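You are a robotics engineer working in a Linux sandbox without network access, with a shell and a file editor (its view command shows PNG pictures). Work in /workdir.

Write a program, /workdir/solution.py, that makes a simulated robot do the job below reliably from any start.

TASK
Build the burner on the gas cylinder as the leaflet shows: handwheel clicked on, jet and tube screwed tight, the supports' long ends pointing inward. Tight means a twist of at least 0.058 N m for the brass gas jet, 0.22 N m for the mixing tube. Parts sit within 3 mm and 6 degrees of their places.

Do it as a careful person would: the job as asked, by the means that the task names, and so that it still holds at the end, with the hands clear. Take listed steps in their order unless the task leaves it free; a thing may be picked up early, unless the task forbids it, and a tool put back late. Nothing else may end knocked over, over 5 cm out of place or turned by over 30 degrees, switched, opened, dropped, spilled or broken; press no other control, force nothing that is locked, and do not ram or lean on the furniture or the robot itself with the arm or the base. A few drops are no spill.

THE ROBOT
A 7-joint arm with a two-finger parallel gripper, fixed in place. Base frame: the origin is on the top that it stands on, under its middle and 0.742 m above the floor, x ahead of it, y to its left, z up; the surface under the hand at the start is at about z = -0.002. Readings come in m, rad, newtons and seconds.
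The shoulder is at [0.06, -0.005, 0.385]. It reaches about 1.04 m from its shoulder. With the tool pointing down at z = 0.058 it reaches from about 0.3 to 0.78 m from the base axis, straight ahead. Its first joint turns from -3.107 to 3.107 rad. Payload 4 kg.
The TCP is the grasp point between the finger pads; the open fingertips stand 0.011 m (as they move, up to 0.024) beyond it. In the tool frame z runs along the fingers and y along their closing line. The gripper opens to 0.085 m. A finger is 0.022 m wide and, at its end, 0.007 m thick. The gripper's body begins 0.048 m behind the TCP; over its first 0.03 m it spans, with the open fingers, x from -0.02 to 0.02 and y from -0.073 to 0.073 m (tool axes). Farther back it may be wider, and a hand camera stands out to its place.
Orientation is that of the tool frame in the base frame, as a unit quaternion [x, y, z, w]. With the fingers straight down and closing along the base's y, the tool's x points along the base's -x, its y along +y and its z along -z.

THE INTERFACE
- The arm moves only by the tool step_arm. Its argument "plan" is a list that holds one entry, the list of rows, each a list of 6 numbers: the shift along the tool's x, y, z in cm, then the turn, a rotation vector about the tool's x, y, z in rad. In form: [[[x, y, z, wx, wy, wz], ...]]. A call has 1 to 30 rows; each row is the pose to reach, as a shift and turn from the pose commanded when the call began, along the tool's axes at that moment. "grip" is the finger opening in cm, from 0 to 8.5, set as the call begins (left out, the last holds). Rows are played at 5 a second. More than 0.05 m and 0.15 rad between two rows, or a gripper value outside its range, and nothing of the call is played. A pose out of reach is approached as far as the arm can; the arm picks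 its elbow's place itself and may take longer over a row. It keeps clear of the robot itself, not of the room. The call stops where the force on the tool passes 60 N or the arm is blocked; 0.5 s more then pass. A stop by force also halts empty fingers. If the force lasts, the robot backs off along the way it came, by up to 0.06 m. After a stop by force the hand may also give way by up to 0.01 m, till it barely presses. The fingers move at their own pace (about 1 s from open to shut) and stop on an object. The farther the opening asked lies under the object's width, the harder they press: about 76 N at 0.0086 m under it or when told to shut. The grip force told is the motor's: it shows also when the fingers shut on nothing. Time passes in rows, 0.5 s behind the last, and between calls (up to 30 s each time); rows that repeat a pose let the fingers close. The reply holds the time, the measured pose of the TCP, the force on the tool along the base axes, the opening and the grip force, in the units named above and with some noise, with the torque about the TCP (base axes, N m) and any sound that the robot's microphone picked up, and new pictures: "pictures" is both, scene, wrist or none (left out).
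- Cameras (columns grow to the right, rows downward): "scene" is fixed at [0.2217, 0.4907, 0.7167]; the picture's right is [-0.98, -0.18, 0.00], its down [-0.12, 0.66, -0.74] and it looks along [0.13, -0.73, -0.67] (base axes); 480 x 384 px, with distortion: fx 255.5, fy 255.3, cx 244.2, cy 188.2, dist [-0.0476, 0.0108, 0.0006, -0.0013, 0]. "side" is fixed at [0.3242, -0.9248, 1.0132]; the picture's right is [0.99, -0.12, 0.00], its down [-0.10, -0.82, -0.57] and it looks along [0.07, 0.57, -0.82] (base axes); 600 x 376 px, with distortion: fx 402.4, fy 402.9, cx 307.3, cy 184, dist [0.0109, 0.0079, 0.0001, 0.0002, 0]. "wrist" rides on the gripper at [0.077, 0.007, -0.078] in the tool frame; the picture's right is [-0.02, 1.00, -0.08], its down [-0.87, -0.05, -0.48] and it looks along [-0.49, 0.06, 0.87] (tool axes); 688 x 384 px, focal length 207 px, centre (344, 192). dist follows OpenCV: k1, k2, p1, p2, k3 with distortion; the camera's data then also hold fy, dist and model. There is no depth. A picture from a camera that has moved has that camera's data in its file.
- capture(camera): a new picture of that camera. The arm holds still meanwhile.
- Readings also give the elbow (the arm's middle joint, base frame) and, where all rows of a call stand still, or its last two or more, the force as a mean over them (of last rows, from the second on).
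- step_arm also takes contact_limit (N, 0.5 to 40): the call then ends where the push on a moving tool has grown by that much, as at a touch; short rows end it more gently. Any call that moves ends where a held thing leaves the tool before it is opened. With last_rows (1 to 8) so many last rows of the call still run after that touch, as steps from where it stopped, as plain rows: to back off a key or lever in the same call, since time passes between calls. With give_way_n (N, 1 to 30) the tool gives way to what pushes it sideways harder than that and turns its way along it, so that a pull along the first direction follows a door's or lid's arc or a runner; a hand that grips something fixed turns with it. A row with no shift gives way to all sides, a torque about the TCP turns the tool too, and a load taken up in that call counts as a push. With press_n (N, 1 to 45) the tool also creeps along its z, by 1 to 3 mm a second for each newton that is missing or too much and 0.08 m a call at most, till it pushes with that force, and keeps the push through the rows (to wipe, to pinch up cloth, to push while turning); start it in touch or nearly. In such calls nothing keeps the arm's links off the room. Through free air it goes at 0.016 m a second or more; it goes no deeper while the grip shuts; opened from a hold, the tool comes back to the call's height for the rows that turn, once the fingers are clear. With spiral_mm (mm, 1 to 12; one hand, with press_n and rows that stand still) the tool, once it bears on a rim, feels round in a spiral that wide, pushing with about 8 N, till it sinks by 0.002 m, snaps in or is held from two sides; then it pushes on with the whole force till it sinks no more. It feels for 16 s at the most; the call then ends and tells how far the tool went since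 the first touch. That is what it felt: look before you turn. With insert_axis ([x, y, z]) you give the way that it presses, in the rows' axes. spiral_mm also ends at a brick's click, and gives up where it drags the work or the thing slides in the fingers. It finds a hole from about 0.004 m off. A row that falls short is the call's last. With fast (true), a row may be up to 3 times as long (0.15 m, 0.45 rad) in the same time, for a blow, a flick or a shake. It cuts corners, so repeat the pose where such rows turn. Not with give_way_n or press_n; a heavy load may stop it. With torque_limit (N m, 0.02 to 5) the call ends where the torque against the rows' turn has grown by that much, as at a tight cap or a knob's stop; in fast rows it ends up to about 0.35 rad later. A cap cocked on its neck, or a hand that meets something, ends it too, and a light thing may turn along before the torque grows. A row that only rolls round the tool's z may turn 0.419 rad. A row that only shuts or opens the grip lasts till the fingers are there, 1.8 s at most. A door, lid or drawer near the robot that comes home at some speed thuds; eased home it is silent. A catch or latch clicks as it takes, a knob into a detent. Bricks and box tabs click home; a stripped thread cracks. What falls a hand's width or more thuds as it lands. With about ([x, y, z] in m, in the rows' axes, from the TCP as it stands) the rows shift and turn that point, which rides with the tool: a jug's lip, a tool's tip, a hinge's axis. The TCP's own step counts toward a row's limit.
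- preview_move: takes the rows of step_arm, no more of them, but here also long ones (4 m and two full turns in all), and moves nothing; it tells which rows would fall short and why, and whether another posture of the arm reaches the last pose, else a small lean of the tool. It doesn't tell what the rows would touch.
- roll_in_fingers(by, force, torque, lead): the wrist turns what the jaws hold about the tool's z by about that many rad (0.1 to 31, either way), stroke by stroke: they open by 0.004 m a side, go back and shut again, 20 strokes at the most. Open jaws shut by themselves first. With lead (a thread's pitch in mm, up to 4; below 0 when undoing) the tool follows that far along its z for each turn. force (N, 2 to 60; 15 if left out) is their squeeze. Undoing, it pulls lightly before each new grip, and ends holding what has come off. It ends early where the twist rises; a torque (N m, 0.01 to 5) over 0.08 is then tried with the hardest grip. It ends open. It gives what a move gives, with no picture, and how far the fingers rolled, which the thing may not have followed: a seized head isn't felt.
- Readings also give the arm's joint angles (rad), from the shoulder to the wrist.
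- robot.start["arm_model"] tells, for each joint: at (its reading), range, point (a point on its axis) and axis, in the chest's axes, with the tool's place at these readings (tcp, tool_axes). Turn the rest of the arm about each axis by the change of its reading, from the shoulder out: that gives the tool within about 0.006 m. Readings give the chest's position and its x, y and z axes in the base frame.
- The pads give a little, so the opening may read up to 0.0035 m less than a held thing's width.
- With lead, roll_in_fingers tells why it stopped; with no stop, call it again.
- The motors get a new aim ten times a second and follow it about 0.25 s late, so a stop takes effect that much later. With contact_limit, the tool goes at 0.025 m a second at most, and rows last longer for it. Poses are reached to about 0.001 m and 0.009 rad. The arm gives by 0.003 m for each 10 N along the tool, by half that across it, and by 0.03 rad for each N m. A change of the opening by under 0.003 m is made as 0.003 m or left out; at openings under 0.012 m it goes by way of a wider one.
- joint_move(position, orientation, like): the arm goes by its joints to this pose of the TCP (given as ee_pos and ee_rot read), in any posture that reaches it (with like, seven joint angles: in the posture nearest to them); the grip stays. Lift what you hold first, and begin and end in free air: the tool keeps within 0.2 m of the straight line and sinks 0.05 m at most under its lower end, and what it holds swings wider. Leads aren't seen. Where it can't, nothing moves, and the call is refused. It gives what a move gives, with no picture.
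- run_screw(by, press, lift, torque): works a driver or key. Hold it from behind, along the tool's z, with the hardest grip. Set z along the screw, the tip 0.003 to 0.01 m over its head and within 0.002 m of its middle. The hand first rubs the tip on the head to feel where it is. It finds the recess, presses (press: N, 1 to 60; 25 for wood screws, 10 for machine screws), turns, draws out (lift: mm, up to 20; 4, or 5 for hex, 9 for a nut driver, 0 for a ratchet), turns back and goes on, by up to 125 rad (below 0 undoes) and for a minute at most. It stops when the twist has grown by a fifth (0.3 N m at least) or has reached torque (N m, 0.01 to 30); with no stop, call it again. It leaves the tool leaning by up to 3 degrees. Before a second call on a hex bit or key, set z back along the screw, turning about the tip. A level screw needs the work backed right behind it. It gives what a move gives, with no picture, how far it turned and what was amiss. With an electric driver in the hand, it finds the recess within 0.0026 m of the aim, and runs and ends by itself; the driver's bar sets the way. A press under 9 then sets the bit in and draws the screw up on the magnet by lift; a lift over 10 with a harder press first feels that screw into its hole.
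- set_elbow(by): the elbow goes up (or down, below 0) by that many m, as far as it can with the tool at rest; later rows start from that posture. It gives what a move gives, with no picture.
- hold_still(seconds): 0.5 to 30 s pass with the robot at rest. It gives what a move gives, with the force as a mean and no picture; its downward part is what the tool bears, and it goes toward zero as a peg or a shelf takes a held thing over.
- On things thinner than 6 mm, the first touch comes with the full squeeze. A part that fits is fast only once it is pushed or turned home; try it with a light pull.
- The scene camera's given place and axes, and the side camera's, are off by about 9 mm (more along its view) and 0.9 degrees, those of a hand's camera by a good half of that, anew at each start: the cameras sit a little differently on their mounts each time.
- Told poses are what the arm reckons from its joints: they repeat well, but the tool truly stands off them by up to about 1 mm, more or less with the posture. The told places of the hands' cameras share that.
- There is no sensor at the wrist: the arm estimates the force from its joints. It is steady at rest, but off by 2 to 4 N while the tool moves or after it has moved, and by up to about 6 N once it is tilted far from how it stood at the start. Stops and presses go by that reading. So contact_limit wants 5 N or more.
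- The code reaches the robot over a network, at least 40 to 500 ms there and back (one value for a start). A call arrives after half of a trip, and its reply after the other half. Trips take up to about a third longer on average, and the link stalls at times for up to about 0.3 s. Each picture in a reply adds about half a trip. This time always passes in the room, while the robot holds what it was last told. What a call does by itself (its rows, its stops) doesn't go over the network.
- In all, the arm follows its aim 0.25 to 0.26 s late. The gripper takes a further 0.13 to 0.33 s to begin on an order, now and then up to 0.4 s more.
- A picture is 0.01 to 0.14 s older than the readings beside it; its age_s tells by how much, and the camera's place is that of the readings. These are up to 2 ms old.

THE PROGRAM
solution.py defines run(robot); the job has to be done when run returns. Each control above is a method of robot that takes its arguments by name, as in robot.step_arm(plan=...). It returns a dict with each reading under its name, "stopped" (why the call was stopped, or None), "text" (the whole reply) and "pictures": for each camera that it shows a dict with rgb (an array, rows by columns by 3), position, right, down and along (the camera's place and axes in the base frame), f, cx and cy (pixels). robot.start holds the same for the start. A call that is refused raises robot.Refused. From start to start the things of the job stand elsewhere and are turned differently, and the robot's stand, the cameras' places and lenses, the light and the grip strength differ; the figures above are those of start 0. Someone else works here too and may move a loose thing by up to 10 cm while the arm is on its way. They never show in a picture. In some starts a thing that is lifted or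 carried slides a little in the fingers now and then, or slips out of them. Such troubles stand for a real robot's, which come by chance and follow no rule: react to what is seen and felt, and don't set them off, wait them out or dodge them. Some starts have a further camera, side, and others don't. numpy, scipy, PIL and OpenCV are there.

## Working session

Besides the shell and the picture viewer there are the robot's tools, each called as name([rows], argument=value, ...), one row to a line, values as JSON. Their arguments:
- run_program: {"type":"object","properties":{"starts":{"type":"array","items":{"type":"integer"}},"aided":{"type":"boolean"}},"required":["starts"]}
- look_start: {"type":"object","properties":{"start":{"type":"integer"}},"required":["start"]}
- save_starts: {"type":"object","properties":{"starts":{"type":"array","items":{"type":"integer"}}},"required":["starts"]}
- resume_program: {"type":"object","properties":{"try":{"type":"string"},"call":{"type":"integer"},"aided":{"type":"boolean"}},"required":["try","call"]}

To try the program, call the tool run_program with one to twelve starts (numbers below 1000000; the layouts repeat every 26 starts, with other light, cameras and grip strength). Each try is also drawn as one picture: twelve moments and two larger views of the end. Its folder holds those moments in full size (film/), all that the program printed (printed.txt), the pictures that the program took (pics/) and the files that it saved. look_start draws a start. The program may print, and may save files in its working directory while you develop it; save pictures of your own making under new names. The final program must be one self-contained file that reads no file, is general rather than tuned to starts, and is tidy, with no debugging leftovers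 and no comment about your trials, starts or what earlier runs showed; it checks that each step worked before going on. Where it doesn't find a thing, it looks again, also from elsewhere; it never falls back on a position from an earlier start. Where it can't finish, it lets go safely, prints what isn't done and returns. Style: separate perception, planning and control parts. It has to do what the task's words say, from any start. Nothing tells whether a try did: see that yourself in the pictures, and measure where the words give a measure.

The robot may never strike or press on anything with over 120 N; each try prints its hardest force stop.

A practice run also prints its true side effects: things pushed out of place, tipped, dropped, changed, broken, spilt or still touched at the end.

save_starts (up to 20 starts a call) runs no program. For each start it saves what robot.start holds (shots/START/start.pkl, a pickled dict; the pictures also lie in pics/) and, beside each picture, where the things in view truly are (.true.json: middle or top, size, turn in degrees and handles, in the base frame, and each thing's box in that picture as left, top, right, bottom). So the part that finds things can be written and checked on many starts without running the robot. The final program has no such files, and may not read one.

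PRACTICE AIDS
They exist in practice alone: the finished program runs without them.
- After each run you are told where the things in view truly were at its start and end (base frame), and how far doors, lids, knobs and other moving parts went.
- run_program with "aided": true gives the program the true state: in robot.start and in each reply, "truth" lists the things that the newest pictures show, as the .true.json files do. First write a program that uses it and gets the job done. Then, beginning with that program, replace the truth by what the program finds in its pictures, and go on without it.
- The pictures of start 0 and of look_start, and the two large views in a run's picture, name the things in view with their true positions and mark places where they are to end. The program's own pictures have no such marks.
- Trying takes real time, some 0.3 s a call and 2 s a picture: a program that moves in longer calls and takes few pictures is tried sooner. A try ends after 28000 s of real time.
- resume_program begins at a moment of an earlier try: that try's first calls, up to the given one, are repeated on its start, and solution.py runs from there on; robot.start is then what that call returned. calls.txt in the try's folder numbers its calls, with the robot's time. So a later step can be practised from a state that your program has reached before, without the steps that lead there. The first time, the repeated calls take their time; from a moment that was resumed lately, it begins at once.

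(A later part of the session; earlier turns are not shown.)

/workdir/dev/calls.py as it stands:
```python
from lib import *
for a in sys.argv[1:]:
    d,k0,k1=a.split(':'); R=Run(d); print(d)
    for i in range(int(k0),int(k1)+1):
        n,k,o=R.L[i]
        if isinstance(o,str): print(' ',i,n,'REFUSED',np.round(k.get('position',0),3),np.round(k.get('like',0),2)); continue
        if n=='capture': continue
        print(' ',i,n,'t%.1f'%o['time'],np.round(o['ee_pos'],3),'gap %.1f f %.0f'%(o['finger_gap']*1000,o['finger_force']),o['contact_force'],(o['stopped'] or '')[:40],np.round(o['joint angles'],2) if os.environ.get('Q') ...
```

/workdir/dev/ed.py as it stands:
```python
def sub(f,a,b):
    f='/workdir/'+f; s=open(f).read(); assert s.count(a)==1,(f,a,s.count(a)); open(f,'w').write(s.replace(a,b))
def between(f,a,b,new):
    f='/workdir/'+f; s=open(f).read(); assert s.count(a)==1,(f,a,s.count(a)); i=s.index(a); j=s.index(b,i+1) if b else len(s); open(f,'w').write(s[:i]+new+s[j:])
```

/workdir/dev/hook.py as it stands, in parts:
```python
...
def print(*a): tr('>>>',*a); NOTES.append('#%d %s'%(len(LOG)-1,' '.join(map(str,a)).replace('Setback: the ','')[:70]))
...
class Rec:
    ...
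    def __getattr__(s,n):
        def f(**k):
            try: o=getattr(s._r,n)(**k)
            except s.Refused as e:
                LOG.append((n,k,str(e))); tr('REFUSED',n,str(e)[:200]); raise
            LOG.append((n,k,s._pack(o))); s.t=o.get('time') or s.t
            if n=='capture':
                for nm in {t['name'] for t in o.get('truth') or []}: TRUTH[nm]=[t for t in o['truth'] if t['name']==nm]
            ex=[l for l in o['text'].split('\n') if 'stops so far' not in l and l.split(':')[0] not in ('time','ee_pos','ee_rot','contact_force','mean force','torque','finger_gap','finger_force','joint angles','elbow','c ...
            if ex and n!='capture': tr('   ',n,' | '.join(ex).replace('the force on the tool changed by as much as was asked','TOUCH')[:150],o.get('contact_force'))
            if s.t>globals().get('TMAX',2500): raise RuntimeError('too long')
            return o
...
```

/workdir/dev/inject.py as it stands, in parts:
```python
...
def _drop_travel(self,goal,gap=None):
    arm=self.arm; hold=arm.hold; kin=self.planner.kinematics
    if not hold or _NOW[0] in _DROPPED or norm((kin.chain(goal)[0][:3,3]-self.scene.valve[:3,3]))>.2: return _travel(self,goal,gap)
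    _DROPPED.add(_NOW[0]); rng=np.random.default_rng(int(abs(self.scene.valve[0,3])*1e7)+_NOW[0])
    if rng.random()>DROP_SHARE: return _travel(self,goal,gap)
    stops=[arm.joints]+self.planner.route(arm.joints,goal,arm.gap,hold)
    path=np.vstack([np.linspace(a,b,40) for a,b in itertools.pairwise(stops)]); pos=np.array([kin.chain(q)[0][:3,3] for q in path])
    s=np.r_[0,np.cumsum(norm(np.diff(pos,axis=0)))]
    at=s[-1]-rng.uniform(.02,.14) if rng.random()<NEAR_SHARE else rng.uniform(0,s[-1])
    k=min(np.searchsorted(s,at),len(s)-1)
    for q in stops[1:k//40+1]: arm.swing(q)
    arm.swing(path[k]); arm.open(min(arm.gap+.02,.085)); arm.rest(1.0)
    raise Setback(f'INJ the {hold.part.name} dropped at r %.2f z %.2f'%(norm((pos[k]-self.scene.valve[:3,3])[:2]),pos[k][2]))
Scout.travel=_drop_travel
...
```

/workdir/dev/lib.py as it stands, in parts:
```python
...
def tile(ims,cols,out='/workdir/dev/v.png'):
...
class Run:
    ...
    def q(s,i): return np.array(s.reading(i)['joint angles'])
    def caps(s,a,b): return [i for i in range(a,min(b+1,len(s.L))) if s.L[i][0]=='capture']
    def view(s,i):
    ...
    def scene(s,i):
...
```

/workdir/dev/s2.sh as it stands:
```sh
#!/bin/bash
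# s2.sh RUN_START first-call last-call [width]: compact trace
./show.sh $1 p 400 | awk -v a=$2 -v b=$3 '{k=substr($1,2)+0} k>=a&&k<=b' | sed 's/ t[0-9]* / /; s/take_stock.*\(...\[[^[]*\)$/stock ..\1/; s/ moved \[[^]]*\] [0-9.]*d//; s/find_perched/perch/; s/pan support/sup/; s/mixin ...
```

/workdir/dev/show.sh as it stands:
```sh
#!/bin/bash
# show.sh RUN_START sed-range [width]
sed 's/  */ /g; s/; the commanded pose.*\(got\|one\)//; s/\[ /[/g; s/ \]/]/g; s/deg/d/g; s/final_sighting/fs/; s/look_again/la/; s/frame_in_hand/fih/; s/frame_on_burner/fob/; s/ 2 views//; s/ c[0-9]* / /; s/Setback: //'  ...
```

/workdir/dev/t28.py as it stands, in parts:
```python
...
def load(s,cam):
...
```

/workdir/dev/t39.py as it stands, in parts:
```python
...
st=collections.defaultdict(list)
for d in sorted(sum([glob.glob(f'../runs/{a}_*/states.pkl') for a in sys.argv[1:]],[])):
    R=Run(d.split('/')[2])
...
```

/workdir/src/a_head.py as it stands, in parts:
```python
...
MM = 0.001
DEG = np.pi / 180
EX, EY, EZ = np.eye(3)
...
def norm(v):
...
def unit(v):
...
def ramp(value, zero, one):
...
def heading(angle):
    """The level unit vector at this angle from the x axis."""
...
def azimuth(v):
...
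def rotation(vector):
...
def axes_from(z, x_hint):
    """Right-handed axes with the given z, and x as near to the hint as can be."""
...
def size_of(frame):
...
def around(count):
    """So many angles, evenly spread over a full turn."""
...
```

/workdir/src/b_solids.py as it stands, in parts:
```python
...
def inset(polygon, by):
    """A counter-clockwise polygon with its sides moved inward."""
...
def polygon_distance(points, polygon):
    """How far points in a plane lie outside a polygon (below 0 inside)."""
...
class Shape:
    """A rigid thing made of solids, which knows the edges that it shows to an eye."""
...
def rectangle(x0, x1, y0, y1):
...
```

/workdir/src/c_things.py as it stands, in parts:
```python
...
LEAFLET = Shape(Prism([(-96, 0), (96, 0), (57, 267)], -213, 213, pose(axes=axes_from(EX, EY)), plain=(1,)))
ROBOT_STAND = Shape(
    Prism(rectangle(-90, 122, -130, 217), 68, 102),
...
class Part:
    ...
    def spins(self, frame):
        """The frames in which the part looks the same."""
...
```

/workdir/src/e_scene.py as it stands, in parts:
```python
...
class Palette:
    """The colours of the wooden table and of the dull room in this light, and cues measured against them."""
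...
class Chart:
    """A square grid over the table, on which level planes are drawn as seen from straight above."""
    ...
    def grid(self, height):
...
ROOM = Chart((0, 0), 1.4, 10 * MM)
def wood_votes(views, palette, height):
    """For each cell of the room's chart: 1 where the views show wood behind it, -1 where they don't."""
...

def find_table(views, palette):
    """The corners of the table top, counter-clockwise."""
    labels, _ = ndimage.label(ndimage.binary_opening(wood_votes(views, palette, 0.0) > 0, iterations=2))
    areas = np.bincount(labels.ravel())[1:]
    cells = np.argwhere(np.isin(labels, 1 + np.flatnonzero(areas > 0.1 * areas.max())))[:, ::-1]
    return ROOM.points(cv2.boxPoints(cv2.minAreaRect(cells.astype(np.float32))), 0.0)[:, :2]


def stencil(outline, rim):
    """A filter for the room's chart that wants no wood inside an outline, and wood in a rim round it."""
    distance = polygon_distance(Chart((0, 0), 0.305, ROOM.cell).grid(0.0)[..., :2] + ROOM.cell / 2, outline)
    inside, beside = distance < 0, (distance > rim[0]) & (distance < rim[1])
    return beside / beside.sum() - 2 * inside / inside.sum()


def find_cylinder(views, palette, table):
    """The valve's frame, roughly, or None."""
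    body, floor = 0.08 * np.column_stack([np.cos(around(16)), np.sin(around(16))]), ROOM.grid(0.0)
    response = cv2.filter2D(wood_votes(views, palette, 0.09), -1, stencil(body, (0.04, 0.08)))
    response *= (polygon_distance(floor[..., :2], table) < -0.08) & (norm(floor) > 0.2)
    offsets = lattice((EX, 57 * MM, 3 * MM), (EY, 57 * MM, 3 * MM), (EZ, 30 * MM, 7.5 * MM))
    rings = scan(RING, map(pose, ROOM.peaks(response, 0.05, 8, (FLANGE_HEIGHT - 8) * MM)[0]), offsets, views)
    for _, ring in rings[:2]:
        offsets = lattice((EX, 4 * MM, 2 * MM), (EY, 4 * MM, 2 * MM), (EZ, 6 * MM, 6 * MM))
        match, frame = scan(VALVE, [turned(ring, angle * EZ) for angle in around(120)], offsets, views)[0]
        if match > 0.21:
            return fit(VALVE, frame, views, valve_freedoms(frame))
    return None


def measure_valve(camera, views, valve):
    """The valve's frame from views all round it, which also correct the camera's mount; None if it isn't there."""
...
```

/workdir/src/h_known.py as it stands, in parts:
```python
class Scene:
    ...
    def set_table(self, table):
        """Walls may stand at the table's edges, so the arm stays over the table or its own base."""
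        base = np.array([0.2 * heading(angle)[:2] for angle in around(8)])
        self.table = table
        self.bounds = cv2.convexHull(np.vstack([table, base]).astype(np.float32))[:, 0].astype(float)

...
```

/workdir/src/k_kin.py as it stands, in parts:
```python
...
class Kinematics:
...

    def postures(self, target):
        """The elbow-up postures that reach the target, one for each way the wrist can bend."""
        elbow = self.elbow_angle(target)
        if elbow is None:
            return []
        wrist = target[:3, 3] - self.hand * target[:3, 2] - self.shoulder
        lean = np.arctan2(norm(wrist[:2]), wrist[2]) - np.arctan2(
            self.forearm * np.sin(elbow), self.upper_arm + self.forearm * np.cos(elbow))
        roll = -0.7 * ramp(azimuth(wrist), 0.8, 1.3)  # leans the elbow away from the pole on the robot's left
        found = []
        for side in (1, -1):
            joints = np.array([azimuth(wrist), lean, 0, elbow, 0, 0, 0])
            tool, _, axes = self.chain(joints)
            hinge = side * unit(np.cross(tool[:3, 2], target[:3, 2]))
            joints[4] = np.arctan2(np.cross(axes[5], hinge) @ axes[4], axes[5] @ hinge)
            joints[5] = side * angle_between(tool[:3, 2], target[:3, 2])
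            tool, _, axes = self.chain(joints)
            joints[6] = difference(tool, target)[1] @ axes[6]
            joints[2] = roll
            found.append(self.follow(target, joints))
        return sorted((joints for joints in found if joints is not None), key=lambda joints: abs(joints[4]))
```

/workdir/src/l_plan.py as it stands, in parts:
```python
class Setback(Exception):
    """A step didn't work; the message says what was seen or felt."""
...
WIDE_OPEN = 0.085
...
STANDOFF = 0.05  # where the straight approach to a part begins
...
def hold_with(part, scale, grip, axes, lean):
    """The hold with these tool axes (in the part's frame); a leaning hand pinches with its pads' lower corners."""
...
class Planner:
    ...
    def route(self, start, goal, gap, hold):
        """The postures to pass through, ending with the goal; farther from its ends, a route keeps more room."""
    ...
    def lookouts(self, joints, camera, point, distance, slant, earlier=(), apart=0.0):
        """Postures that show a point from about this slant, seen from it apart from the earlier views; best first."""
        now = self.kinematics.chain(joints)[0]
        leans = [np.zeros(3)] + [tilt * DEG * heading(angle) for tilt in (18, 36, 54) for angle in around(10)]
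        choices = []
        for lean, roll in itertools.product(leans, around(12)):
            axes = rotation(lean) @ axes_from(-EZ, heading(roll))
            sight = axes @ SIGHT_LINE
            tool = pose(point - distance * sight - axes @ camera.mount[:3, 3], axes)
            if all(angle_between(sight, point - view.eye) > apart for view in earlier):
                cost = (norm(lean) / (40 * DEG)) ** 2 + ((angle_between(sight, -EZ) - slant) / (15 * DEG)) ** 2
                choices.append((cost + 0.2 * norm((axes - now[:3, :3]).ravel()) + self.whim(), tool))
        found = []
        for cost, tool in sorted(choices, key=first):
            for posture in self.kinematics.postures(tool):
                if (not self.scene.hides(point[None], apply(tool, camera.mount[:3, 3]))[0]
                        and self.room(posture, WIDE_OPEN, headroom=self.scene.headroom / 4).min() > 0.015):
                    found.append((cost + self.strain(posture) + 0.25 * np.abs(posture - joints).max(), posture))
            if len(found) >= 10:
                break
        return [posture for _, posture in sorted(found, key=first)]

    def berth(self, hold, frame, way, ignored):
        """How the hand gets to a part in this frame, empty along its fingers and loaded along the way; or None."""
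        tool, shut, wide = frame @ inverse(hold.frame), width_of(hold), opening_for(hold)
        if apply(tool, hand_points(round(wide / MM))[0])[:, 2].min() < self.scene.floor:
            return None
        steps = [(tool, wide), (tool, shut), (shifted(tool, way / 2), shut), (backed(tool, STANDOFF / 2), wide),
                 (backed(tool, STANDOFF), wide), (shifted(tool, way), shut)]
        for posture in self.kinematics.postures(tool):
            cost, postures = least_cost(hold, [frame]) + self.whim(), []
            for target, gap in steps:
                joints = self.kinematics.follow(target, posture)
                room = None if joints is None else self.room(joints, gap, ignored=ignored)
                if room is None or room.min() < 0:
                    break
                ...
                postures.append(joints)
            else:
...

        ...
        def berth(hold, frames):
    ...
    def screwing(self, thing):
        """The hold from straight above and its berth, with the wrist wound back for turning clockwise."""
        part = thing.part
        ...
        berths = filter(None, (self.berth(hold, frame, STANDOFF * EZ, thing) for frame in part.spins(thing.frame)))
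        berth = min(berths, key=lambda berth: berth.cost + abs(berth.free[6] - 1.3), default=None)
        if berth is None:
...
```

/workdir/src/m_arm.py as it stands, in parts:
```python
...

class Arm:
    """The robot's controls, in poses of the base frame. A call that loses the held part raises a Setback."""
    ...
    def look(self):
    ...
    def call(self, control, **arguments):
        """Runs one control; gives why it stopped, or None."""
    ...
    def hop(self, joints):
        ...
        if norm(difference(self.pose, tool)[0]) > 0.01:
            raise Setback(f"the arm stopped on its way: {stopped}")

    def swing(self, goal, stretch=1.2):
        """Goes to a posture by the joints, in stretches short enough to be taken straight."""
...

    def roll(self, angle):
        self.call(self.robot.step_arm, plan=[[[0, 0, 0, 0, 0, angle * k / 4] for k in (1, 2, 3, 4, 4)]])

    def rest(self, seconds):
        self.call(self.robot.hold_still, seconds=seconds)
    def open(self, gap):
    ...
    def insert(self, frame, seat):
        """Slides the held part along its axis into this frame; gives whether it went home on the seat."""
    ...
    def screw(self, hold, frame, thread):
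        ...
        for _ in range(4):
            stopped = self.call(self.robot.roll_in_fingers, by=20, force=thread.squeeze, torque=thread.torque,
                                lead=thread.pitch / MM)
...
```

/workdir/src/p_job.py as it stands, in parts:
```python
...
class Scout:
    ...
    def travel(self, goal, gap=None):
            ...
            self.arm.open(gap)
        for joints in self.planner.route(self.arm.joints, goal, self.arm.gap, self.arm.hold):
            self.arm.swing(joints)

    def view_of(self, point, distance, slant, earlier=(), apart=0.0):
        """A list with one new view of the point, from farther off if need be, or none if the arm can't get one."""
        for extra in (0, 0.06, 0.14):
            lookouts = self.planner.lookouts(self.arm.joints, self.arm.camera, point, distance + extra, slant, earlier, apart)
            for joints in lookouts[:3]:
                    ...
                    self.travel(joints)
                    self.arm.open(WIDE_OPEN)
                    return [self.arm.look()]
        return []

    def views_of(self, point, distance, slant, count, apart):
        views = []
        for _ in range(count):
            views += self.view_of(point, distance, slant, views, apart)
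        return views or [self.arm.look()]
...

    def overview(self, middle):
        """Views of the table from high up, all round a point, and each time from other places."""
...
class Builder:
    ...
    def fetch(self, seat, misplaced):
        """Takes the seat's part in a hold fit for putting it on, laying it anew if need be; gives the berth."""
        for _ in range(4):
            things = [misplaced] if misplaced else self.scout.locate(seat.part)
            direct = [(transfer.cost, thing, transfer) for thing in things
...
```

```bash
cd /workdir/dev; sed -i "s/if 'stops so far' not in l/if 'so far' not in l/" hook.py; sed -i 's/| grep -v " detour grip"/| sed "s\/ *|* *hardest press.* N\/\/" | grep -v " detour grip\\|^#[0-9]* *\\(joint_move\\|hold_still\\)* *\\["/' s2.sh; grep -c "leant on" ../runs/0[12]*/trace.txt | grep -v ":0"; Q=1 python calls.py 027_106:0:9 | cut -c1-170; cat > t47.py <<'E'
from lib import *
for f in sorted(sum([glob.glob(f'../runs/{a}_*/states.pkl') for a in sys.argv[1:]],[])):
    R=Run(f.split('/')[2]); sc=R.scene(R.keys[0]); out=[]
    for i,(n,k,o) in enumerate(R.L):
        if n=='roll_in_fingers' and isinstance(o,dict):
            a,b=R.q(i-1),R.q(i); out.append('%.1f>%.1f %.1f>%.1f w%.0f'%(a[2],b[2],a[6],b[6],-100*polygon_distance(np.array(o['elbow'][:2]),sc.table)))
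    print(R.d[4:].replace('start',''),'r%.2f q1 %.1f/%.1f q3 %.1f'%(norm(sc.valve[:2,3]-(.06,0)),azimuth(sc.valve[:2,3]-(.06,0)),R.q(0)[0],R.q(0)[2]),' | '.join(out))
E
python t47.py 025 026 | sed 's/0\././g'
```

```text
../runs/027_start106/trace.txt:1
../runs/027_start108/trace.txt:1
027_106
  0 start t0.0 [ 0.07  -0.369  0.454] gap 85.2 f 0 [0.0, 0.0, 0.0]  [-1.48  0.14  0.07  1.56 -0.01  1.45 -1.59]
  3 step_arm t2.6 [ 0.07  -0.369  0.454] gap 85.2 f 0 [-0.8, 2.4, 1.1]  [-2.35  0.27 -1.05  1.53  0.24  1.48 -0.28]
  5 step_arm t4.9 [ 0.07  -0.369  0.454] gap 85.2 f 0 [-1.9, -0.1, 1.8]  [-2.5   0.56 -1.61  1.53  0.57  1.62  0.92]
  7 step_arm t7.6 [ 0.073 -0.368  0.459] gap 85.2 f 0 [0.1, 3.1, 0.5] stopped in row 4: the arm was blocked (u [-2.45  0.71 -1.81  1.53  0.72  1.75  1.76]
  9 joint_move t21.1 [ 0.315 -0.43   0.395] gap 85.2 f 0 [-2.2, 3.5, 1.0]  [-1.61  0.66 -0.87  1.21  0.26  1.48  1.57]
78 r.39 q1 -.6/2.1 q3 1.4 -.0>.5 1.2>-.7 w41 | -.0>1.3 1.2>-3.0 w35 | 1.3>.7 -3.0>-1.1 w42
80 r.48 q1 -1.0/-.3 q3 .4 .0>1.2 1.2>-2.9 w35 | 1.2>.4 -2.9>-.5 w38 | .0>1.2 1.3>-2.9 w35 | 1.2>.8 -2.9>-1.6 w38
81 r.35 q1 1.0/.9 q3 .1 -.0>-.1 1.3>-.8 w24 | -.1>-.1 -.8>-.9 w24 | -.0>-.2 1.4>-.5 w24 | -.2>.3 -.5>-2.7 w26 | .3>-.1 -2.7>-1.3 w24
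84 r.43 q1 .7/.7 q3 -.0 -.0>1.1 1.4>-3.1 w37 | 1.1>.8 -3.1>-2.2 w38 | -.0>1.2 1.4>-3.1 w36 | 1.2>1.4 -3.1>-3.1 w35 | 1.4>-.2 -3.1>1.1 w25
86 r.30 q1 .5/.4 q3 .8 .0>1.6 1.3>-3.1 w18 | 1.6>.9 -3.1>-1.4 w22 | .0>1.7 1.3>-3.1 w17 | 1.7>1.2 -3.1>-2.0 w20
87 r.34 q1 -.4/-.0 q3 -.7 .0>1.4 1.4>-3.1 w37 | 1.4>1.0 -3.1>-1.7 w38 | .0>1.5 1.4>-3.1 w37 | 1.5>1.1 -3.1>-2.1 w39
88 r.44 q1 -1.0/-.4 q3 .5 -.0>1.2 1.2>-2.9 w35 | 1.2>.7 -2.9>-1.2 w40 | .0>1.2 1.2>-2.9 w35 | 1.2>.6 -2.9>-.9 w40
94 r.46 q1 -1.0/-.8 q3 .1 -.0>1.2 1.2>-2.9 w36 | 1.2>.7 -2.9>-1.3 w39 | .0>1.2 .9>-2.9 w37 | 1.2>.8 -2.9>-1.6 w38
95 r.37 q1 .4/-.5 q3 -1.1 -.0>1.2 1.2>-3.1 w38 | 1.2>.7 -3.1>-1.7 w32 | .0>1.2 1.2>-3.1 w38 | 1.2>.8 -3.1>-1.9 w32
97 r.51 q1 1.4/1.0 q3 -.1 -.0>-.0 1.3>1.3 w24 | -.1>-.1 1.3>1.2 w23
98 r.48 q1 -.1/-.3 q3 .5 -.0>1.0 1.2>-3.0 w36 | 1.0>.4 -3.0>-1.1 w34 | -.0>1.0 1.2>-3.0 w36 | 1.0>.4 -3.0>-1.0 w33
99 r.28 q1 .5/-.0 q3 .3 -.0>.5 1.4>-1.0 w26 | .0>1.7 1.2>-3.1 w35 | 1.7>1.3 -3.1>-1.2 w28
100 r.44 q1 -.8/-.4 q3 .4 .0>1.2 1.2>-2.9 w36 | 1.2>.7 -2.9>-1.4 w40 | .0>1.2 1.2>-2.9 w35 | 1.2>.5 -2.9>-.6 w37
101 r.48 q1 -1.0/-.5 q3 .5 .0>1.2 1.4>-3.0 w35 | 1.2>.9 -3.0>-1.9 w37 | -.0>1.2 1.4>-3.0 w35 | 1.2>.9 -3.0>-2.1 w36
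103 r.42 q1 -.5/-.7 q3 .1 -.0>1.2 1.4>-3.1 w30 | 1.2>.8 -3.1>-1.7 w39 | -.0>1.3 1.4>-3.1 w30 | 1.3>.6 -3.1>-1.2 w42
66 r.34 q1 .8/-.4 q3 -.9 
67 r.53 q1 -.4/-.3 q3 .4 -.0>1.0 1.2>-3.0 w36 | 1.0>.3 -3.0>-.5 w36 | -.0>1.0 1.2>-3.0 w36 | 1.0>.6 -3.0>-1.6 w38
81 r.35 q1 1.0/.9 q3 .1 -.4>-.2 1.1>-1.0 w24 | -.4>.1 1.2>-1.7 w25 | .1>.4 -1.7>-2.8 w27 | .4>.3 -2.8>-2.6 w27 | .3>-.4 -2.6>-.2 w23
97 r.51 q1 1.4/1.0 q3 -.1 -.7>.5 1.1>-3.0 w30 | .5>-.2 -3.0>-.6 w22 | -.7>.5 1.2>-2.8 w30 | .5>-.1 -2.8>-.9 w22
```

```bash
cd /workdir/dev; F='TOUCH\|fih\| fs ag\|insert True\|press\|heard\|stock\|roll_in\|=====\|pick '; for n in 104 105; do echo == $n; ./s2.sh 027_$n 40 1500 110 | grep -v "$F" | grep -v "fob.* ag" | sed 's/ 4 views merit//; s/INJ the//; s/dropped at//; s/0\././g; s/ err.*//' | tr '\n' ' '; echo; done
```

```text
== 104
#51 >>>  wheel  r .22 z .21. #79 la wheel NONE #111 la wheel ag .73 at [.285 -.423 .026] #130 la wheel ag .64 at [.7 -.1 .014] #161 la jet ag .71 at [.559 -.481 .006] #179 la jet ag .64 at [.7 -.1 .005] #193 >>>  jet  r .08 z .26. #236 perch jet on None .46/.71 at [.311 -.179 .195] #244 perch jet on shield .54/.71 at [.621 -.299 .008] #244 detour None #244 >>> no hold was found on the jet. #249 la jet NONE #290 perch jet on None .40/.71 at [.311 -.245 .145] #298 perch jet on shield .51/.71 at [.622 -.298 .008] #298 detour None #298 >>> no hold was found on the jet. #303 la jet NONE #338 perch jet on None .54/.71 at [.308 -.179 .195] #338 detour None #338 >>> no hold was found on the jet. #339 >>> FAILED the jet couldn't be put on #343 la shield ag .75 at [.615 -.286 .011] #354 >>>  shield  r .13 z .26. #387 la shield ag .68 at [.541 -.279 .012] #407 la shield ag .84 at [.663 -.302 .012] #432 la tube ag .56 at [.671 -.494 .012] #442 REFUSED joint_move it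 found no way there; nothing moved #449 >>>  tube  r .02 z .3. #482 la tube ag .56 at [.454 -.375 .012] #501 la tube ag .51 at [.69 -.2 .012] #543 la head ag .77 at [.507 -.12 .013] #555 >>>  head  r .14 z .3. #592 la head ag .73 at [.642 -.146 .012] #619 la cap ag .82 at [.391 -.586 .007] #630 >>>  cap  r .09 z .34. #661 la cap NONE #696 la cap ag .79 at [.368 -.413 .007] #724 la sup ag .68 at [.32 -.065 .064] #736 >>>  sup  r .09 z .33. #743 la sup ag .65 at [.32 -.065 .064] #773 la sup ag .66 at [.281 -.108 .064] #785 >>>  sup  r .09 z .34. #828 la sup ag .69 at [.457 -.485 .001] #848 la sup ag .67 at [.488 -.048 .001] #848 detour None #848 >>> no hold was found on the sup. #853 la sup ag .71 at [.689 -.18 .001] #885 la sup ag .65 at [.488 -.048 .001] #885 detour None #885 >>> no hold was found on the sup. #892 la sup ag .65 at [.488 -.048 .002] #892 detour None #892 >>> no hold was found on the sup. #898 la sup ag .64 at [.488 -.048 .001] #898 detour None #898 >>> no hold was found on the sup. #905 la sup ag .67 at [.488 -.048 .002] #905 detour None #905 >>> no hold was found on the sup. #906 >>> FAILED the sup couldn't be put on #906 >>> Stopped: some. Not done: jet, sup. 
== 105
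#51 >>>  wheel  r .26 z .12. #85 la wheel ag .53 at [.255 .107 .01] #99 REFUSED joint_move it found no way there; nothing moved #111 the tool went since the first touch: [-.0002, -.0002, .0007] | stopped in row 10: it sank and bears ag #126 la jet ag .64 at [.494 -.032 .005] #138 >>>  jet  r .06 z .26. #175 la jet ag .61 at [.571 -.001 .005] #182 stopped in row 6: the held thing left the tool [-.9, .7, -.7] #182 >>> jet isn't in the fingers. #189 la jet ag .60 at [.554 .019 .005] #233 la shield ag .79 at [.328 .254 .011] #243 >>>  shield  r .22 z .16. #270 la shield ag .76 at [.35 .308 .011] #299 la tube ag .43 at [.472 .308 .012] #307 >>> tube isn't in the fingers. #340 la tube ag .46 at [.447 .281 .012] #360 la tube ag .36 at [.44 -.33 .012] #375 >>>  tube  r .06 z .31. #408 la tube ag .55 at [.247 -.015 .012] #416 REFUSED joint_move it found no way there; nothing moved #451 la head ag .70 at [.361 -.101 .012] #461 >>>  head  r .13 z .28. #491 la head ag .60 at [.519 -.07 .012] #510 la head ag .61 at [.44 -.331 .025] #541 la cap ag .75 at [.494 -.119 .006] #551 >>>  cap  r .10 z .33. #581 la cap ag .77 at [.508 -.013 .006] #610 la sup ag .61 at [.59 .449 .063] #621 >>>  sup  r .08 z .37. #627 la sup ag .59 at [.589 .449 .063] #644 the tool went since the first touch: [-.0001, .0015, .0002] [-9.3, -2.0, 7.8] #645 insert False at [-.9 1.1 33.4] 1.0d F [-6.3, -4.1, 6.0] #653 the tool went since the first touch: [.0004, .0014, .0006] [-8.8, -2.7, 9.6] #654 insert False at [-. 1.4 33.6] .5d F [-7.4, -2.2, 7.9] #655 >>> sup didn't go home. #669 la sup ag .62 at [.589 .449 .062] #695 la sup ag .57 at [.497 -.328 .002] #699 la sup ag .55 at [.497 -.327 .002] #703 >>> fingers met something before they were round the sup. #709 la sup ag .52 at [.499 -.327 .001] #713 >>> fingers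 met something before they were round the sup. #719 la sup ag .58 at [.498 -.327 .002] #737 la sup ag .53 at [.455 -.309 .001] #750 >>>  sup  r .26 z .28. #783 la sup ag .71 at [.531 .027 .001] #803 la sup ag .63 at [.506 -.498 .001] #825 la sup ag .66 at [.49 -.25 .001] #859 la sup ag .67 at [.331 .38 .001] #867 >>> sup isn't in the fingers. #898 la sup ag .61 at [.431 .389 .001] #912 >>>  sup  r .25 z .21. #950 la sup ag .68 at [.457 .392 .001] #978 >>> The is built. 
```

```bash
cd /workdir/dev; F='TOUCH\|fih\| fs ag\|insert True\|press\|heard\|stock\|roll_in\|=====\|pick '; for n in 106 107 109; do echo == $n; ./s2.sh 027_$n 40 1500 110 | grep -v "$F" | grep -v "fob.* ag" | sed 's/ 4 views merit//; s/INJ the//; s/dropped at//; s/0\././g; s/ err.*//; s/the force on the tool passed its limit//; s/(the readings.*//' | tr '\n' ' '; echo; done
```

```text
== 106
#61 joint_move  #72 joint_move  #74 survey valve [.309 -.411 .178] 1.011 level -7.9 #80 la wheel ag .67 at [.548 -.248 .02] #90 >>>  wheel  r .23 z .11. #124 la wheel ag .62 at [.475 -.521 .008] #163 REFUSED joint_move it found no way there; nothing moved #187 perch jet on None .42/.64 at [.355 -.34 .193] #196 perch jet on shield .49/.64 at [.308 .017 -.01] #196 detour None #196 >>> no hold was found on the jet. #202 la jet NONE #239 perch jet on None .36/.64 at [.387 -.428 .137] #248 perch jet on shield .45/.64 at [.309 .019 -.007] #248 detour None #248 >>> no hold was found on the jet. #253 la jet NONE #272 joint_move  #285 perch jet on None .39/.64 at [.354 -.342 .196] #294 perch jet on shield .45/.64 at [.308 .018 -.008] #294 detour None #294 >>> no hold was found on the jet. #299 la jet NONE #340 perch jet on None .32/.64 at [.318 -.333 .135] #350 perch jet on shield .47/.64 at [.309 .017 -.01] #350 detour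 None #350 >>> no hold was found on the jet. #351 >>> FAILED the jet couldn't be put on #355 la shield ag .32 at [.309 .022 .01] #358 fs NONE #358 >>> shield isn't where it was. #364 la shield ag .51 at [.31 .02 .006] #371 | stopped in row 4: the held thing left the tool [-.3, 1.1, .8] #371 >>> shield isn't in the fingers. #377 la shield ag .73 at [.311 .023 .005] #387 >>>  shield  r .16 z .32. #422 joint_move  #426 joint_move  #433 la shield ag .61 at [.217 -.084 .005] #453 la shield ag .70 at [.573 .082 .005] #480 la tube ag .43 at [.487 -.12 .006] #494 >>>  tube  r .02 z .37. #513 joint_move  #535 la tube ag .44 at [.459 -.565 .006] #554 la tube ag .40 at [.55 .011 .006] #602 la head ag .66 at [.176 -.327 .006] #613 >>>  head  r .17 z .13. #649 la head ag .63 at [.192 -.349 .006] #678 la cap ag .71 at [.201 -.185 .] #688 >>>  cap  r .27 z .22. #725 la cap ag .32 at [.165 -.17 .001] #743 the tool went since the first touch: [-.0064, -.0006, .0] [.5, -1.3, 7.6] #744 insert False at [-5.3 1.5 5.2] .4d F [.4, .1, 5.7] #752 the tool went since the first touch: [-.0056, .0018, .0] [-1.4, -.9, 7.5] #753 insert False at [-5.6 1.4 5.] .3d F [-1.0, -.5, 5.9] #754 >>> cap didn't go home. #767 la cap ag .35 at [.548 .01 .001] #790 >>> cap doesn't sit in its place. #821 la sup ag .67 at [.293 -.673 .058] #828 | stopped in row 6: the held thing left the tool [1.2, .6, 2.5] #828 >>> sup isn't in the fingers. #834 la sup NONE #838 la sup ag .57 at [.41 -.669 .058] #848 >>>  sup  r .25 z .19. #854 la sup ag .54 at [.351 -.671 .058] #927 perch sup on None .27/.64 at [.34 -.401 .267] #927 >>> sup wasn't found. #970 la sup ag .50 at [.288 -.67 .025] #974 la sup ag .41 at [.291 -.675 .019] #993 la sup ag .66 at [.547 .01 .006] #1007 >>>  sup  r .10 z .34. #1048 la sup ag .63 at [.053 -.344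 -.005] #1060 REFUSED joint_move it found no way there; nothing moved #1131 perch sup on None .25/.64 at [.308 -.408 .262] #1131 >>> sup wasn't found. #1168 la sup NONE #1187 joint_move  #1189 joint_move  #1203 la sup NONE #1241 joint_move  #1257 perch sup on None .27/.64 at [.284 -.476 .156] #1257 >>> sup wasn't found. #1295 la sup ag .39 at [.435 -.664 .021] #1298 fs NONE #1298 >>> sup isn't where it was. #1304 la sup NONE #1359 perch sup on None .27/.64 at [.285 -.475 .157] #1359 >>> sup wasn't found. #1360 >>> FAILED the sup couldn't be put on #1360 >>> Stopped: some. Not done: jet, sup. 
== 107
#49 >>>  wheel  r .15 z .19. #85 la wheel ag .60 at [.641 .101 .01] #116 la jet ag .55 at [.592 .195 .001] #128 >>>  jet  r .09 z .28. #167 la jet ag .65 at [.382 .402 .001] #185 la jet ag .63 at [.659 .091 .001] #189 fs NONE #189 >>> jet isn't where it was. #197 la jet ag .54 at [.699 .038 .001] #240 la shield ag .82 at [.374 .484 .007] #251 >>>  shield  r .14 z .3. #280 la shield ag .64 at [.265 .501 .007] #288 >>> shield isn't in the fingers. #319 la shield ag .62 at [.265 .526 .007] #326 stopped in row 4: the held thing left the tool [.9, -1.5, .2] #326 >>> shield isn't in the fingers. #332 la shield ag .63 at [.263 .524 .007] #353 la shield ag .83 at [.66 .143 .007] #357 la shield ag .81 at [.66 .143 .007] #384 la tube ag .52 at [.63 .372 .008] #392 stopped in row 5: the held thing left the tool [2.6, -1.9, -2.0] #392 >>> tube isn't in the fingers. #394 joint_move the held thing left the tool [1.9, -2.5, -2.4] #400 la tube ag .44 at [.639 .347 .008] #411 >>>  tube  r .43 z .24. #446 la tube NONE #472 la tube NONE #511 la tube ag .31 at [.584 .308 .008] #515 >>> fingers met something before they were round the tube. #522 la tube ag .21 at [.582 .319 .01] #522 detour None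 #522 >>> no hold was found on the tube. #523 >>> FAILED the tube couldn't be put on #528 la sup ag .60 at [.006 .35 .061] #539 >>>  sup  r .08 z .38. #546 la sup ag .53 at [.003 .351 .061] #575 la sup ag .61 at [-.008 .292 .061] #585 >>>  sup  r .17 z .27. #622 la sup ag .62 at [.085 .437 -.004] #635 >>> sup isn't in the fingers. #645 la sup ag .41 at [.071 .302 -.004] #648 fs NONE #648 >>> sup isn't where it was. #654 la sup ag .41 at [.067 .3 -.003] #674 la sup ag .73 at [.661 .089 -.004] #737 la sup ag .59 at [.282 .602 -.004] #756 la sup ag .65 at [.659 .09 -.004] #768 REFUSED joint_move it found no way there; nothing moved #770 >>> sup isn't in the fingers. #809 la sup ag .62 at [.399 .564 -.004] #819 REFUSED joint_move it found no way there; nothing moved #838 >>> Stopped: some. Not done: tube, head, burner cap. 
== 109
#40 la wheel ag .62 at [.584 -.508 .022] #50 >>>  wheel  r .20 z .15. #96 la wheel ag .68 at [.355 -.49 .006] #118 la wheel ag .66 at [.231 -.501 .01] #152 la jet ag .54 at [.744 -.463 .001] #174 la jet ag .53 at [.23 -.5 .001] #189 >>>  jet  r .31 z .21. #234 perch jet on None .44/.67 at [.387 -.401 .146] #243 perch jet on shield .29/.67 at [.632 -.612 .028] #243 >>> jet wasn't found. #285 la jet ag .60 at [.273 -.499 .001] #303 the tool went since the first touch: [-.0005, -.0001, -.0029] | stopped in row 10: it sank and bears a #328 la shield ag .26 at [.686 -.576 .007] #333 fs NONE #333 >>> shield isn't where it was. #341 la shield ag .55 at [.675 -.575 .007] #352 >>>  shield  r .17 z .2. #396 la shield ag .77 at [.677 -.422 .007] #426 la tube ag .46 at [.563 -.307 .008] #446 la tube ag .50 at [.231 -.5 .008] #460 >>>  tube  r .27 z .17. #502 la tube ag .56 at [.193 -.52 .008] #519 la tube ag .46 at [.23 -.5 .008] #563 la head ag .66 at [.388 -.639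 .008] #566 fs NONE #566 >>> head isn't where it was. #572 la head ag .65 at [.485 -.617 .008] #576 la head ag .73 at [.485 -.617 .008] #586 >>>  head  r .13 z .25. #627 la head ag .58 at [.432 -.782 .008] #647 la head ag .50 at [.23 -.498 .023] #658 REFUSED joint_move it found no way there; nothing moved #683 la cap ag .74 at [.655 -.33 .002] #694 >>>  cap  r .07 z .33. #733 perch cap on None 3 views merit .35/.67 at [.43 -.266 .206] #733 >>> cap wasn't found. #777 perch cap on None 3 views merit .37/.67 at [.43 -.269 .206] #777 >>> cap wasn't found. #823 perch cap on None 3 views merit .34/.67 at [.43 -.266 .206] #823 >>> cap wasn't found. #824 >>> FAILED the cap couldn't be put on #829 la sup ag .58 at [.323 -.112 .062] #840 >>>  sup  r .08 z .38. #846 la sup ag .62 at [.271 -.141 .062] #875 la sup ag .58 at [.219 -.17 .062] #886 >>>  sup  r .21 z .24. #934 la sup ag .73 at [.116 -.261 -.003] #956 la sup ag .66 at [.226 -.153 .011] #967 REFUSED joint_move it found no way there; nothing moved #983 la sup ag .68 at [.229 -.5 .008] #1013 la sup ag .67 at [.1 -.37 .008] #1024 >>>  sup  r .11 z .32. #1073 perch sup on None 1 views merit .42/.67 at [.485 -.407 .295] #1073 >>> sup wasn't found. #1123 perch sup on None 1 views merit .53/.67 at [.503 -.391 .289] #1128 fs NONE #1128 >>> sup isn't where it was. #1135 la sup NONE #1177 perch sup on None 1 views merit .54/.67 at [.482 -.415 .295] #1182 fs NONE #1182 >>> sup isn't where it was. #1183 >>> FAILED the sup couldn't be put on #1183 >>> Stopped: some. Not done: cap, sup. 
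```

```bash
cd /workdir/dev; cat > /tmp/e.py <<'E'
import sys; sys.path.insert(0,'/workdir/dev')
from ed import *
between('src/e_scene.py','def find_table(views, palette):','def find_cylinder(','''def stencil(outline, rim):
    """A filter for the room's chart that wants no wood inside an outline, and wood in a rim round it."""
    reach = (np.ceil((np.abs(outline).max() + rim[1]) / ROOM.cell) + 0.6) * ROOM.cell
    distance = polygon_distance(Chart((0, 0), reach, ROOM.cell).grid(0.0)[..., :2] + 0.6 * ROOM.cell, outline)
    inside, beside = distance < 0, (distance > rim[0]) & (distance < rim[1])
    return beside / beside.sum() - 2 * inside / inside.sum()


def find_table(views, palette):
    """The corners of the table top under the robot, counter-clockwise."""
    votes, floor = wood_votes(views, palette, 0.0), ROOM.grid(0.0)[..., :2]
    tries = []
    for angle in around(120)[:60]:
        outline = TABLE_TOP @ rotation(angle * EZ)[:2, :2].T
        response = cv2.filter2D(votes, -1, -stencil(outline, (0, 0.1)), borderType=cv2.BORDER_CONSTANT)
        response *= polygon_distance(floor, outline) < 0
        tries.append((response.max(), outline + floor.reshape(-1, 2)[response.argmax()]))
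    near = polygon_distance(floor, max(tries, key=first)[1]) < 0.03
    top = ndimage.binary_opening(near & (votes > 0), iterations=3)
    return cv2.boxPoints(cv2.minAreaRect(floor[top].astype(np.float32))).astype(float)


''')
sub('src/c_things.py','''ROBOT_STAND = Shape(''','''TABLE_TOP = np.array(rectangle(-640, 640, -443, 443)) * MM
ROBOT_STAND = Shape(''')
between('src/p_job.py','''        self.arm.open(WIDE_OPEN)
        quarter''','''    def overview(''','''        self.arm.open(WIDE_OPEN)
        start, views = self.arm.joints, []
        for wrist in np.array([135, 45, -45, -135]) * np.copysign(DEG, start[6]):
            self.arm.swing(np.r_[start[:6], wrist])
            views.append(self.arm.look())
        return views

''')
between('src/m_arm.py','''    def roll(self, angle):''','''    def rest(self''','')
E
python /tmp/e.py; cat > t48.py <<'E'
from lib import *
import collections
L=collections.defaultdict(list); ims=[]
for f in sorted(glob.glob('../runs/02[1-9]*/states.pkl'))[int(sys.argv[1])::2]:
    R=Run(f.split('/')[2])
    if not R.keys or R.L[3][0]=='capture': continue
    vs=[R.view(i) for i in R.caps(2,12)[:4]]; pal=Palette(vs); t=time.time(); T=find_table(vs,pal); t=time.time()-t; T0=R.S[R.keys[0]]['table']
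    d=norm(T[:,None]-T0).min(1).max(); print(R.d[9:],'%.0f'%(d*100),np.sort(norm(np.roll(T,1,0)-T)*100)[1:3].round().astype(int),end='; ')
    if R.d=='027_start108':
        im=cv2.cvtColor((127+127*wood_votes(vs,pal,0.)).astype(np.uint8),cv2.COLOR_GRAY2BGR); cv2.polylines(im,[((T+1.4)*100).astype(np.int32)],True,(0,0,255)); tile([cv2.resize(im,(384,384)),cv2.resize(np.vstack([np.hstack([v.rgb[:,:,::-1] for v in vs[k:k+2]]) for k in (0,2)]),(688,384))],2)
print(t)
E
(python t48.py 0 > /tmp/a.txt & python t48.py 1 > /tmp/b.txt; wait); cat /tmp/a.txt /tmp/b.txt | sed 's/\[ /[/g'
```

```text
52 1 [89 129]; 59 1 [88 128]; 57 1 [89 128]; 64 1 [89 118]; 66 1 [89 129]; 70 1 [89 128]; 53 1 [89 129]; 64 2 [89 119]; 66 1 [89 129]; 70 1 [89 128]; 64 47 [48 97]; 80 0 [89 128]; 84 3 [88 128]; 87 1 [89 128]; 94 1 [89 129]; 97 1 [88 128]; 99 2 [89 129]; 101 1 [88 127]; 66 1 [89 129]; 81 0 [89 128]; 104 1 [89 130]; 106 0 [89 128]; 108 114 [89 129]; 1.1812026500701904
56 0 [89 128]; 63 1 [88 128]; 63 0 [88 128]; 65 0 [89 129]; 67 1 [88 128]; 76 1 [90 128]; 57 1 [89 128]; 65 0 [89 129]; 67 0 [88 128]; 76 1 [90 129]; 78 0 [89 129]; 81 0 [89 128]; 86 1 [90 130]; 88 0 [89 129]; 95 1 [88 128]; 98 0 [89 129]; 100 0 [88 127]; 103 1 [89 129]; 67 1 [88 128]; 97 1 [88 128]; 105 1 [90 130]; 107 1 [88 128]; 109 0 [89 128]; 1.194838285446167
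```

View /workdir/dev/v.png

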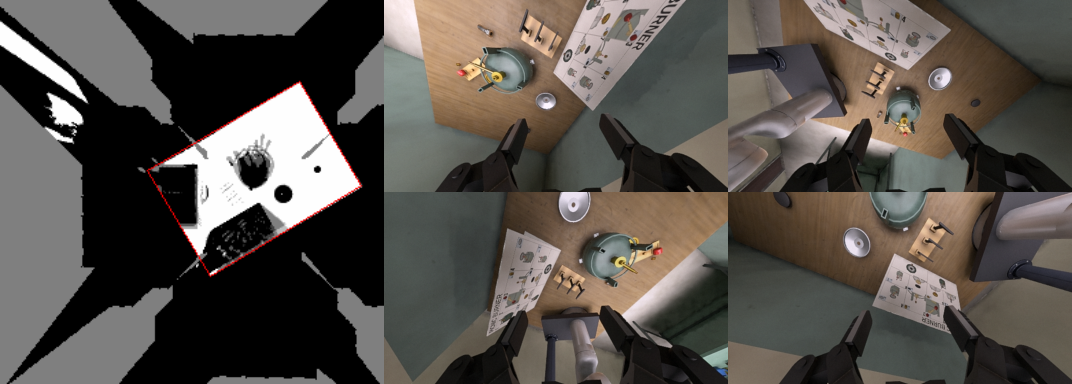

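```bash
cd /workdir/dev; cat > t49.py <<'E'
from lib import *
L={}
for f in sorted(glob.glob('../runs/02[12356789]*/states.pkl')):
    R=Run(f.split('/')[2]); n=int(R.d.split('start')[1])
    if not R.keys or n==108: continue
    T=R.S[R.keys[0]]['table']; d=lambda p:-100*polygon_distance(np.array(p)[:2],T); o=R.L[0][2]
    w=[d(o['elbow']) for nn,k,o in R.L if nn=='roll_in_fingers' and isinstance(o,dict)]
    L.setdefault(n%26,[]).append([d((.06,0)),d(o['ee_pos']),d(o['elbow']),d(R.S[R.keys[0]]['valve'][:3,3]),min(w+[99])])
for k in sorted(L): print(k,np.min(L[k],0).round().astype(int).tolist(),end=' ')
E
python t49.py
```

```text
0 [28, 27, 27, 42, 34] 1 [16, 38, 24, 43, 16] 2 [19, 22, 20, 42, 35] 3 [13, 40, 17, 42, 23] 4 [25, 36, 35, 42, 30] 5 [14, 35, 21, 42, 32] 6 [15, 40, 27, 42, 25] 7 [20, 38, 29, 42, 35] 8 [17, 33, 28, 43, 17] 9 [18, 29, 31, 43, 37] 10 [24, 29, 34, 43, 35] 11 [20, 9, 17, 43, 32] 12 [13, 6, 20, 43, 26] 13 [18, 40, 28, 42, 33] 14 [14, 32, 12, 42, 32] 15 [16, 31, 25, 42, 35] 16 [21, 43, 23, 43, 36] 17 [12, 41, 13, 42, 32] 18 [25, 16, 22, 43, 36] 19 [6, 27, 11, 42, 22] 20 [15, 19, 22, 43, 33] 21 [15, 37, 22, 42, 26] 22 [19, 41, 28, 42, 35] 23 [20, 36, 32, 42, 35] 24 [20, -2, 15, 31, 36] 25 [24, 30, 34, 43, 30] 
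```

```bash
cd /workdir/dev; cat > t50.py <<'E'
from lib import *
L={};TB={}
for f in sorted(glob.glob('../runs/02[1356789]*/states.pkl')):
    R=Run(f.split('/')[2]); n=int(R.d.split('start')[1])
    if not R.keys or n==108: continue
    TB[n%26]=R.S[R.keys[0]]; L.setdefault(n%26,set()).add((n,*np.round(R.L[0][2]['ee_pos'],2).tolist()))
print([L[k] for k in (0,1,11,12,24)])
for f in sorted(glob.glob('../shots/*/start.pkl'),key=lambda f:int(f.split('/')[2])):
    n=int(f.split('/')[2]); s=pickle.load(open(f,'rb')); p=s['pictures']['scene']; a=np.array(p['position'])-np.array(p['along'])*p['position'][2]/p['along'][2]; S=TB[n%26]
    print('%d:%.0f/%.0f/%.0f'%(n,100*norm(a[:2]-S['valve'][:2,3]),-100*polygon_distance(a[:2],S['table']),-100*polygon_distance(np.array(s['ee_pos'][:2]),S['table'])),end=' ')
E
python t50.py
```

```text
[{(78, 0.43, 0.0, 0.44), (52, 0.31, -0.39, 0.4), (104, 0.42, -0.18, 0.46)}, {(105, 0.46, 0.06, 0.41), (53, 0.44, 0.14, 0.39)}, {(63, 0.28, -0.38, 0.4)}, {(64, 0.43, -0.17, 0.43)}, {(76, 0.06, -0.46, 0.41)}]
0:8/36/34 1:24/24/44 2:27/34/35 3:14/35/42 4:84/-6/10 5:26/28/39 6:12/39/34 7:39/23/42 8:16/41/32 9:27/18/35 10:35/12/33 11:72/-20/7 12:90/-44/-0 13:7/36/43 14:33/11/30 15:31/30/40 16:18/39/32 17:48/20/27 18:51/-5/25 19:24/24/42 20:42/7/42 21:28/24/20 22:29/35/31 23:21/37/41 24:64/-12/32 25:33/18/2 
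```

```bash
cd /workdir/dev; cat > t50.py <<'E'
from lib import *
TB={};P={}
for f in sorted(glob.glob('../runs/02[1356789]*/states.pkl')):
    R=Run(f.split('/')[2]); n=int(R.d.split('start')[1]); P[n]=R.L[0][2]['ee_pos']
    if R.keys and n!=108: TB[n%26]=R.S[R.keys[0]]
for f in glob.glob('../shots/*/start.pkl'): P[int(f.split('/')[2])]=pickle.load(open(f,'rb'))['ee_pos']
out=[]
for n,p in P.items():
    S=TB[n%26]; T=S['table']; e=unit(np.roll(T,-1,0)-T); N=e[:,::-1]*(-1,1); d=lambda x:np.sum((np.array(x)[:2]-T)*N,1)
    long=norm(np.roll(T,-1,0)-T)>1; k=np.where(long,d(S['leaflet'][:3,3]),9).argmin(); out.append((round(d(p)[k]*100),n))
print(sorted(out)[:14],len(out))
E
python t50.py
```

```text
[(22, 106), (25, 18), (28, 108), (29, 88), (30, 78), (32, 8), (32, 16), (33, 10), (33, 86), (34, 0), (35, 109), (36, 56), (36, 101), (39, 5)] 59
```

```bash
cd /workdir/dev; cat > /tmp/e.py <<'E'
import sys; sys.path.insert(0,'/workdir/dev')
from ed import *
sub('src/h_known.py','''        base = np.array([0.2 * heading(angle)[:2] for angle in around(8)])
        self.table = table
        self.bounds = cv2.convexHull(np.vstack([table, base]).astype(np.float32))[:, 0].astype(float)''',
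'''        base = np.array([(0.02 * EX + 0.13 * heading(angle))[:2] for angle in around(12)])
        self.table = table
        self.bounds = cv2.convexHull(np.vstack([inset(table, 0.01), base]).astype(np.float32))[:, 0].astype(float)''')
sub('src/k_kin.py','''    def postures(self, target):
        """The elbow-up postures that reach the target, one for each way the wrist can bend."""''','''    def postures(self, target, roll=0.0):
        """The elbow-up postures that reach the target, one for each way the wrist can bend.

        A roll of the upper arm below 0 leans the elbow to the right, which it must near the pole on the robot's left.
        """''')
sub('src/k_kin.py','''        roll = -0.7 * ramp(azimuth(wrist), 0.8, 1.3)  # leans the elbow away from the pole on the robot's left
''','')
sub('src/k_kin.py','''            joints[2] = roll
''','''            joints[2] = min(roll, -0.7 * ramp(azimuth(wrist), 0.8, 1.3))
''')
sub('src/l_plan.py','''    def berth(self, hold, frame, way, ignored):''','''    def berth(self, hold, frame, way, ignored, roll=0.0):''')
sub('src/l_plan.py','''        for posture in self.kinematics.postures(tool):
            cost, postures''','''        for posture in self.kinematics.postures(tool, roll):
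            cost, postures''')
between('src/l_plan.py','''        """The hold from straight above and its berth''','''        berth = min(berths, key=lambda''','''        """The hold from straight above and its berth, with wrist and elbow wound back for turning clockwise."""
        part = thing.part
        hold = hold_with(part, size_of(thing.frame), part.grips[0], axes_from(-EZ, EX), 0.0)
        berths = filter(None, (self.berth(hold, frame, STANDOFF * EZ, thing, roll)
                               for frame in part.spins(thing.frame) for roll in (-0.6, 0.0)))
''')
sub('src/l_plan.py','''berth.cost + abs(berth.free[6] - 1.3), default=None)''','''berth.cost + berth.free[2] + abs(berth.free[6] - 1.3), default=None)''')
sub('src/m_arm.py','''        for _ in range(4):
            stopped = self.call(self.robot.roll_in_fingers''','''        for _ in range(8):
            stopped = self.call(self.robot.roll_in_fingers''')
sub('src/m_arm.py','''class Arm:''','''class Bump(Setback):
    """The arm met something on a way that was taken for free."""


class Arm:''')
sub('src/m_arm.py','''            raise Setback(f"the arm stopped on its way: {stopped}")''','''            raise Bump(f"the arm stopped on its way: {stopped}")''')
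sub('src/p_job.py','''        for joints in self.planner.route(self.arm.joints, goal, self.arm.gap, self.arm.hold):
            self.arm.swing(joints)
''','''        try:
            for joints in self.planner.route(self.arm.joints, goal, self.arm.gap, self.arm.hold):
                self.arm.swing(joints)
        except Bump:
            self.scene.set_table(inset(self.scene.table, 0.03))
            raise
''')
E
python /tmp/e.py; python - <<'E'
from lib import *
R=Run('027_104'); T=R.S[R.keys[0]]['table']; print(polygon_distance(inset(T,.01),T))
vs=[R.view(i) for i in R.caps(2,12)[:4]]; T=find_table(vs,Palette(vs)); print(polygon_distance(inset(T,.01),T))
E
grep -h "stopped on its way" ../runs/0[12]*/trace.txt | cut -c1-150 | head -5; cat t34.py t37.py
```

```text
[-0.01 -0.01 -0.01 -0.01]
[-0.01 -0.01 -0.01 -0.01]
from lib import *
for a in sys.argv[1:]:
    d,k0,k1=a.split(':'); R=Run(d); sc=R.scene(int(k0)); V=[R.view(k) for k in R.caps(int(k0),int(k1))]
    sc.forget([t for t in sc.loose() if t.part is SUPPORT]); T=[t['centre'] for t in V[-1].truth if 'support' in t['name'] and t['centre'][2]<.04]
    print(a,len(V),np.round(T,3).tolist()); t0=time.time()
    s=Search(sc,V,SUPPORT)
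    for lies in s.guesses():
        ms=list(map(s.match,lies)); m=max(ms,key=first)
        print('  ',apply(lies[0][0],SUPPORT.shape.middle),np.round([x[0] for x in ms],2),m[1] and m[1].middle,'%.1f'%(time.time()-t0))
from lib import *
ims=[]
for a in sys.argv[1:]:
    d,k,pn=a.split(':'); R=Run(d); k=int(k); sc=R.scene(k); P=globals()[pn]; V=[R.view(i) for i in R.caps(0,k)[-2:]]
    old=[t for t in sc.loose() if t.part is P]; sc.forget(old); T=[t for t in V[-1].truth if NAMES.get(t['name']) is P][0]
    s=Search(sc,V,P); ms=[s.match(l) for l in s.lies(np.r_[T['centre'][:2],sc.level])]; m=max(ms,key=first)[1]
    tt=truth_thing(T,size_of(sc.valve)); ft=best_fit(P.shape,[tt.frame],V,resting_moves)
    print(a,T['centre'],T['yaw'],T['tilt'],T['size'],[(round(x[0],2),x[1] and np.round(unit(x[1].frame[:3,2]),1)) for x in ms],'true',unit(tt.frame[:3,2]).round(1),'%.2f'%ft[0])
    for v in V: ims+= [overlay(v,[(P.shape,m.frame)],(200,200),pad=8,label=a),overlay(v,[(P.shape,ft[1])],(200,200),pad=8,label='true')]
tile(ims,4)
```

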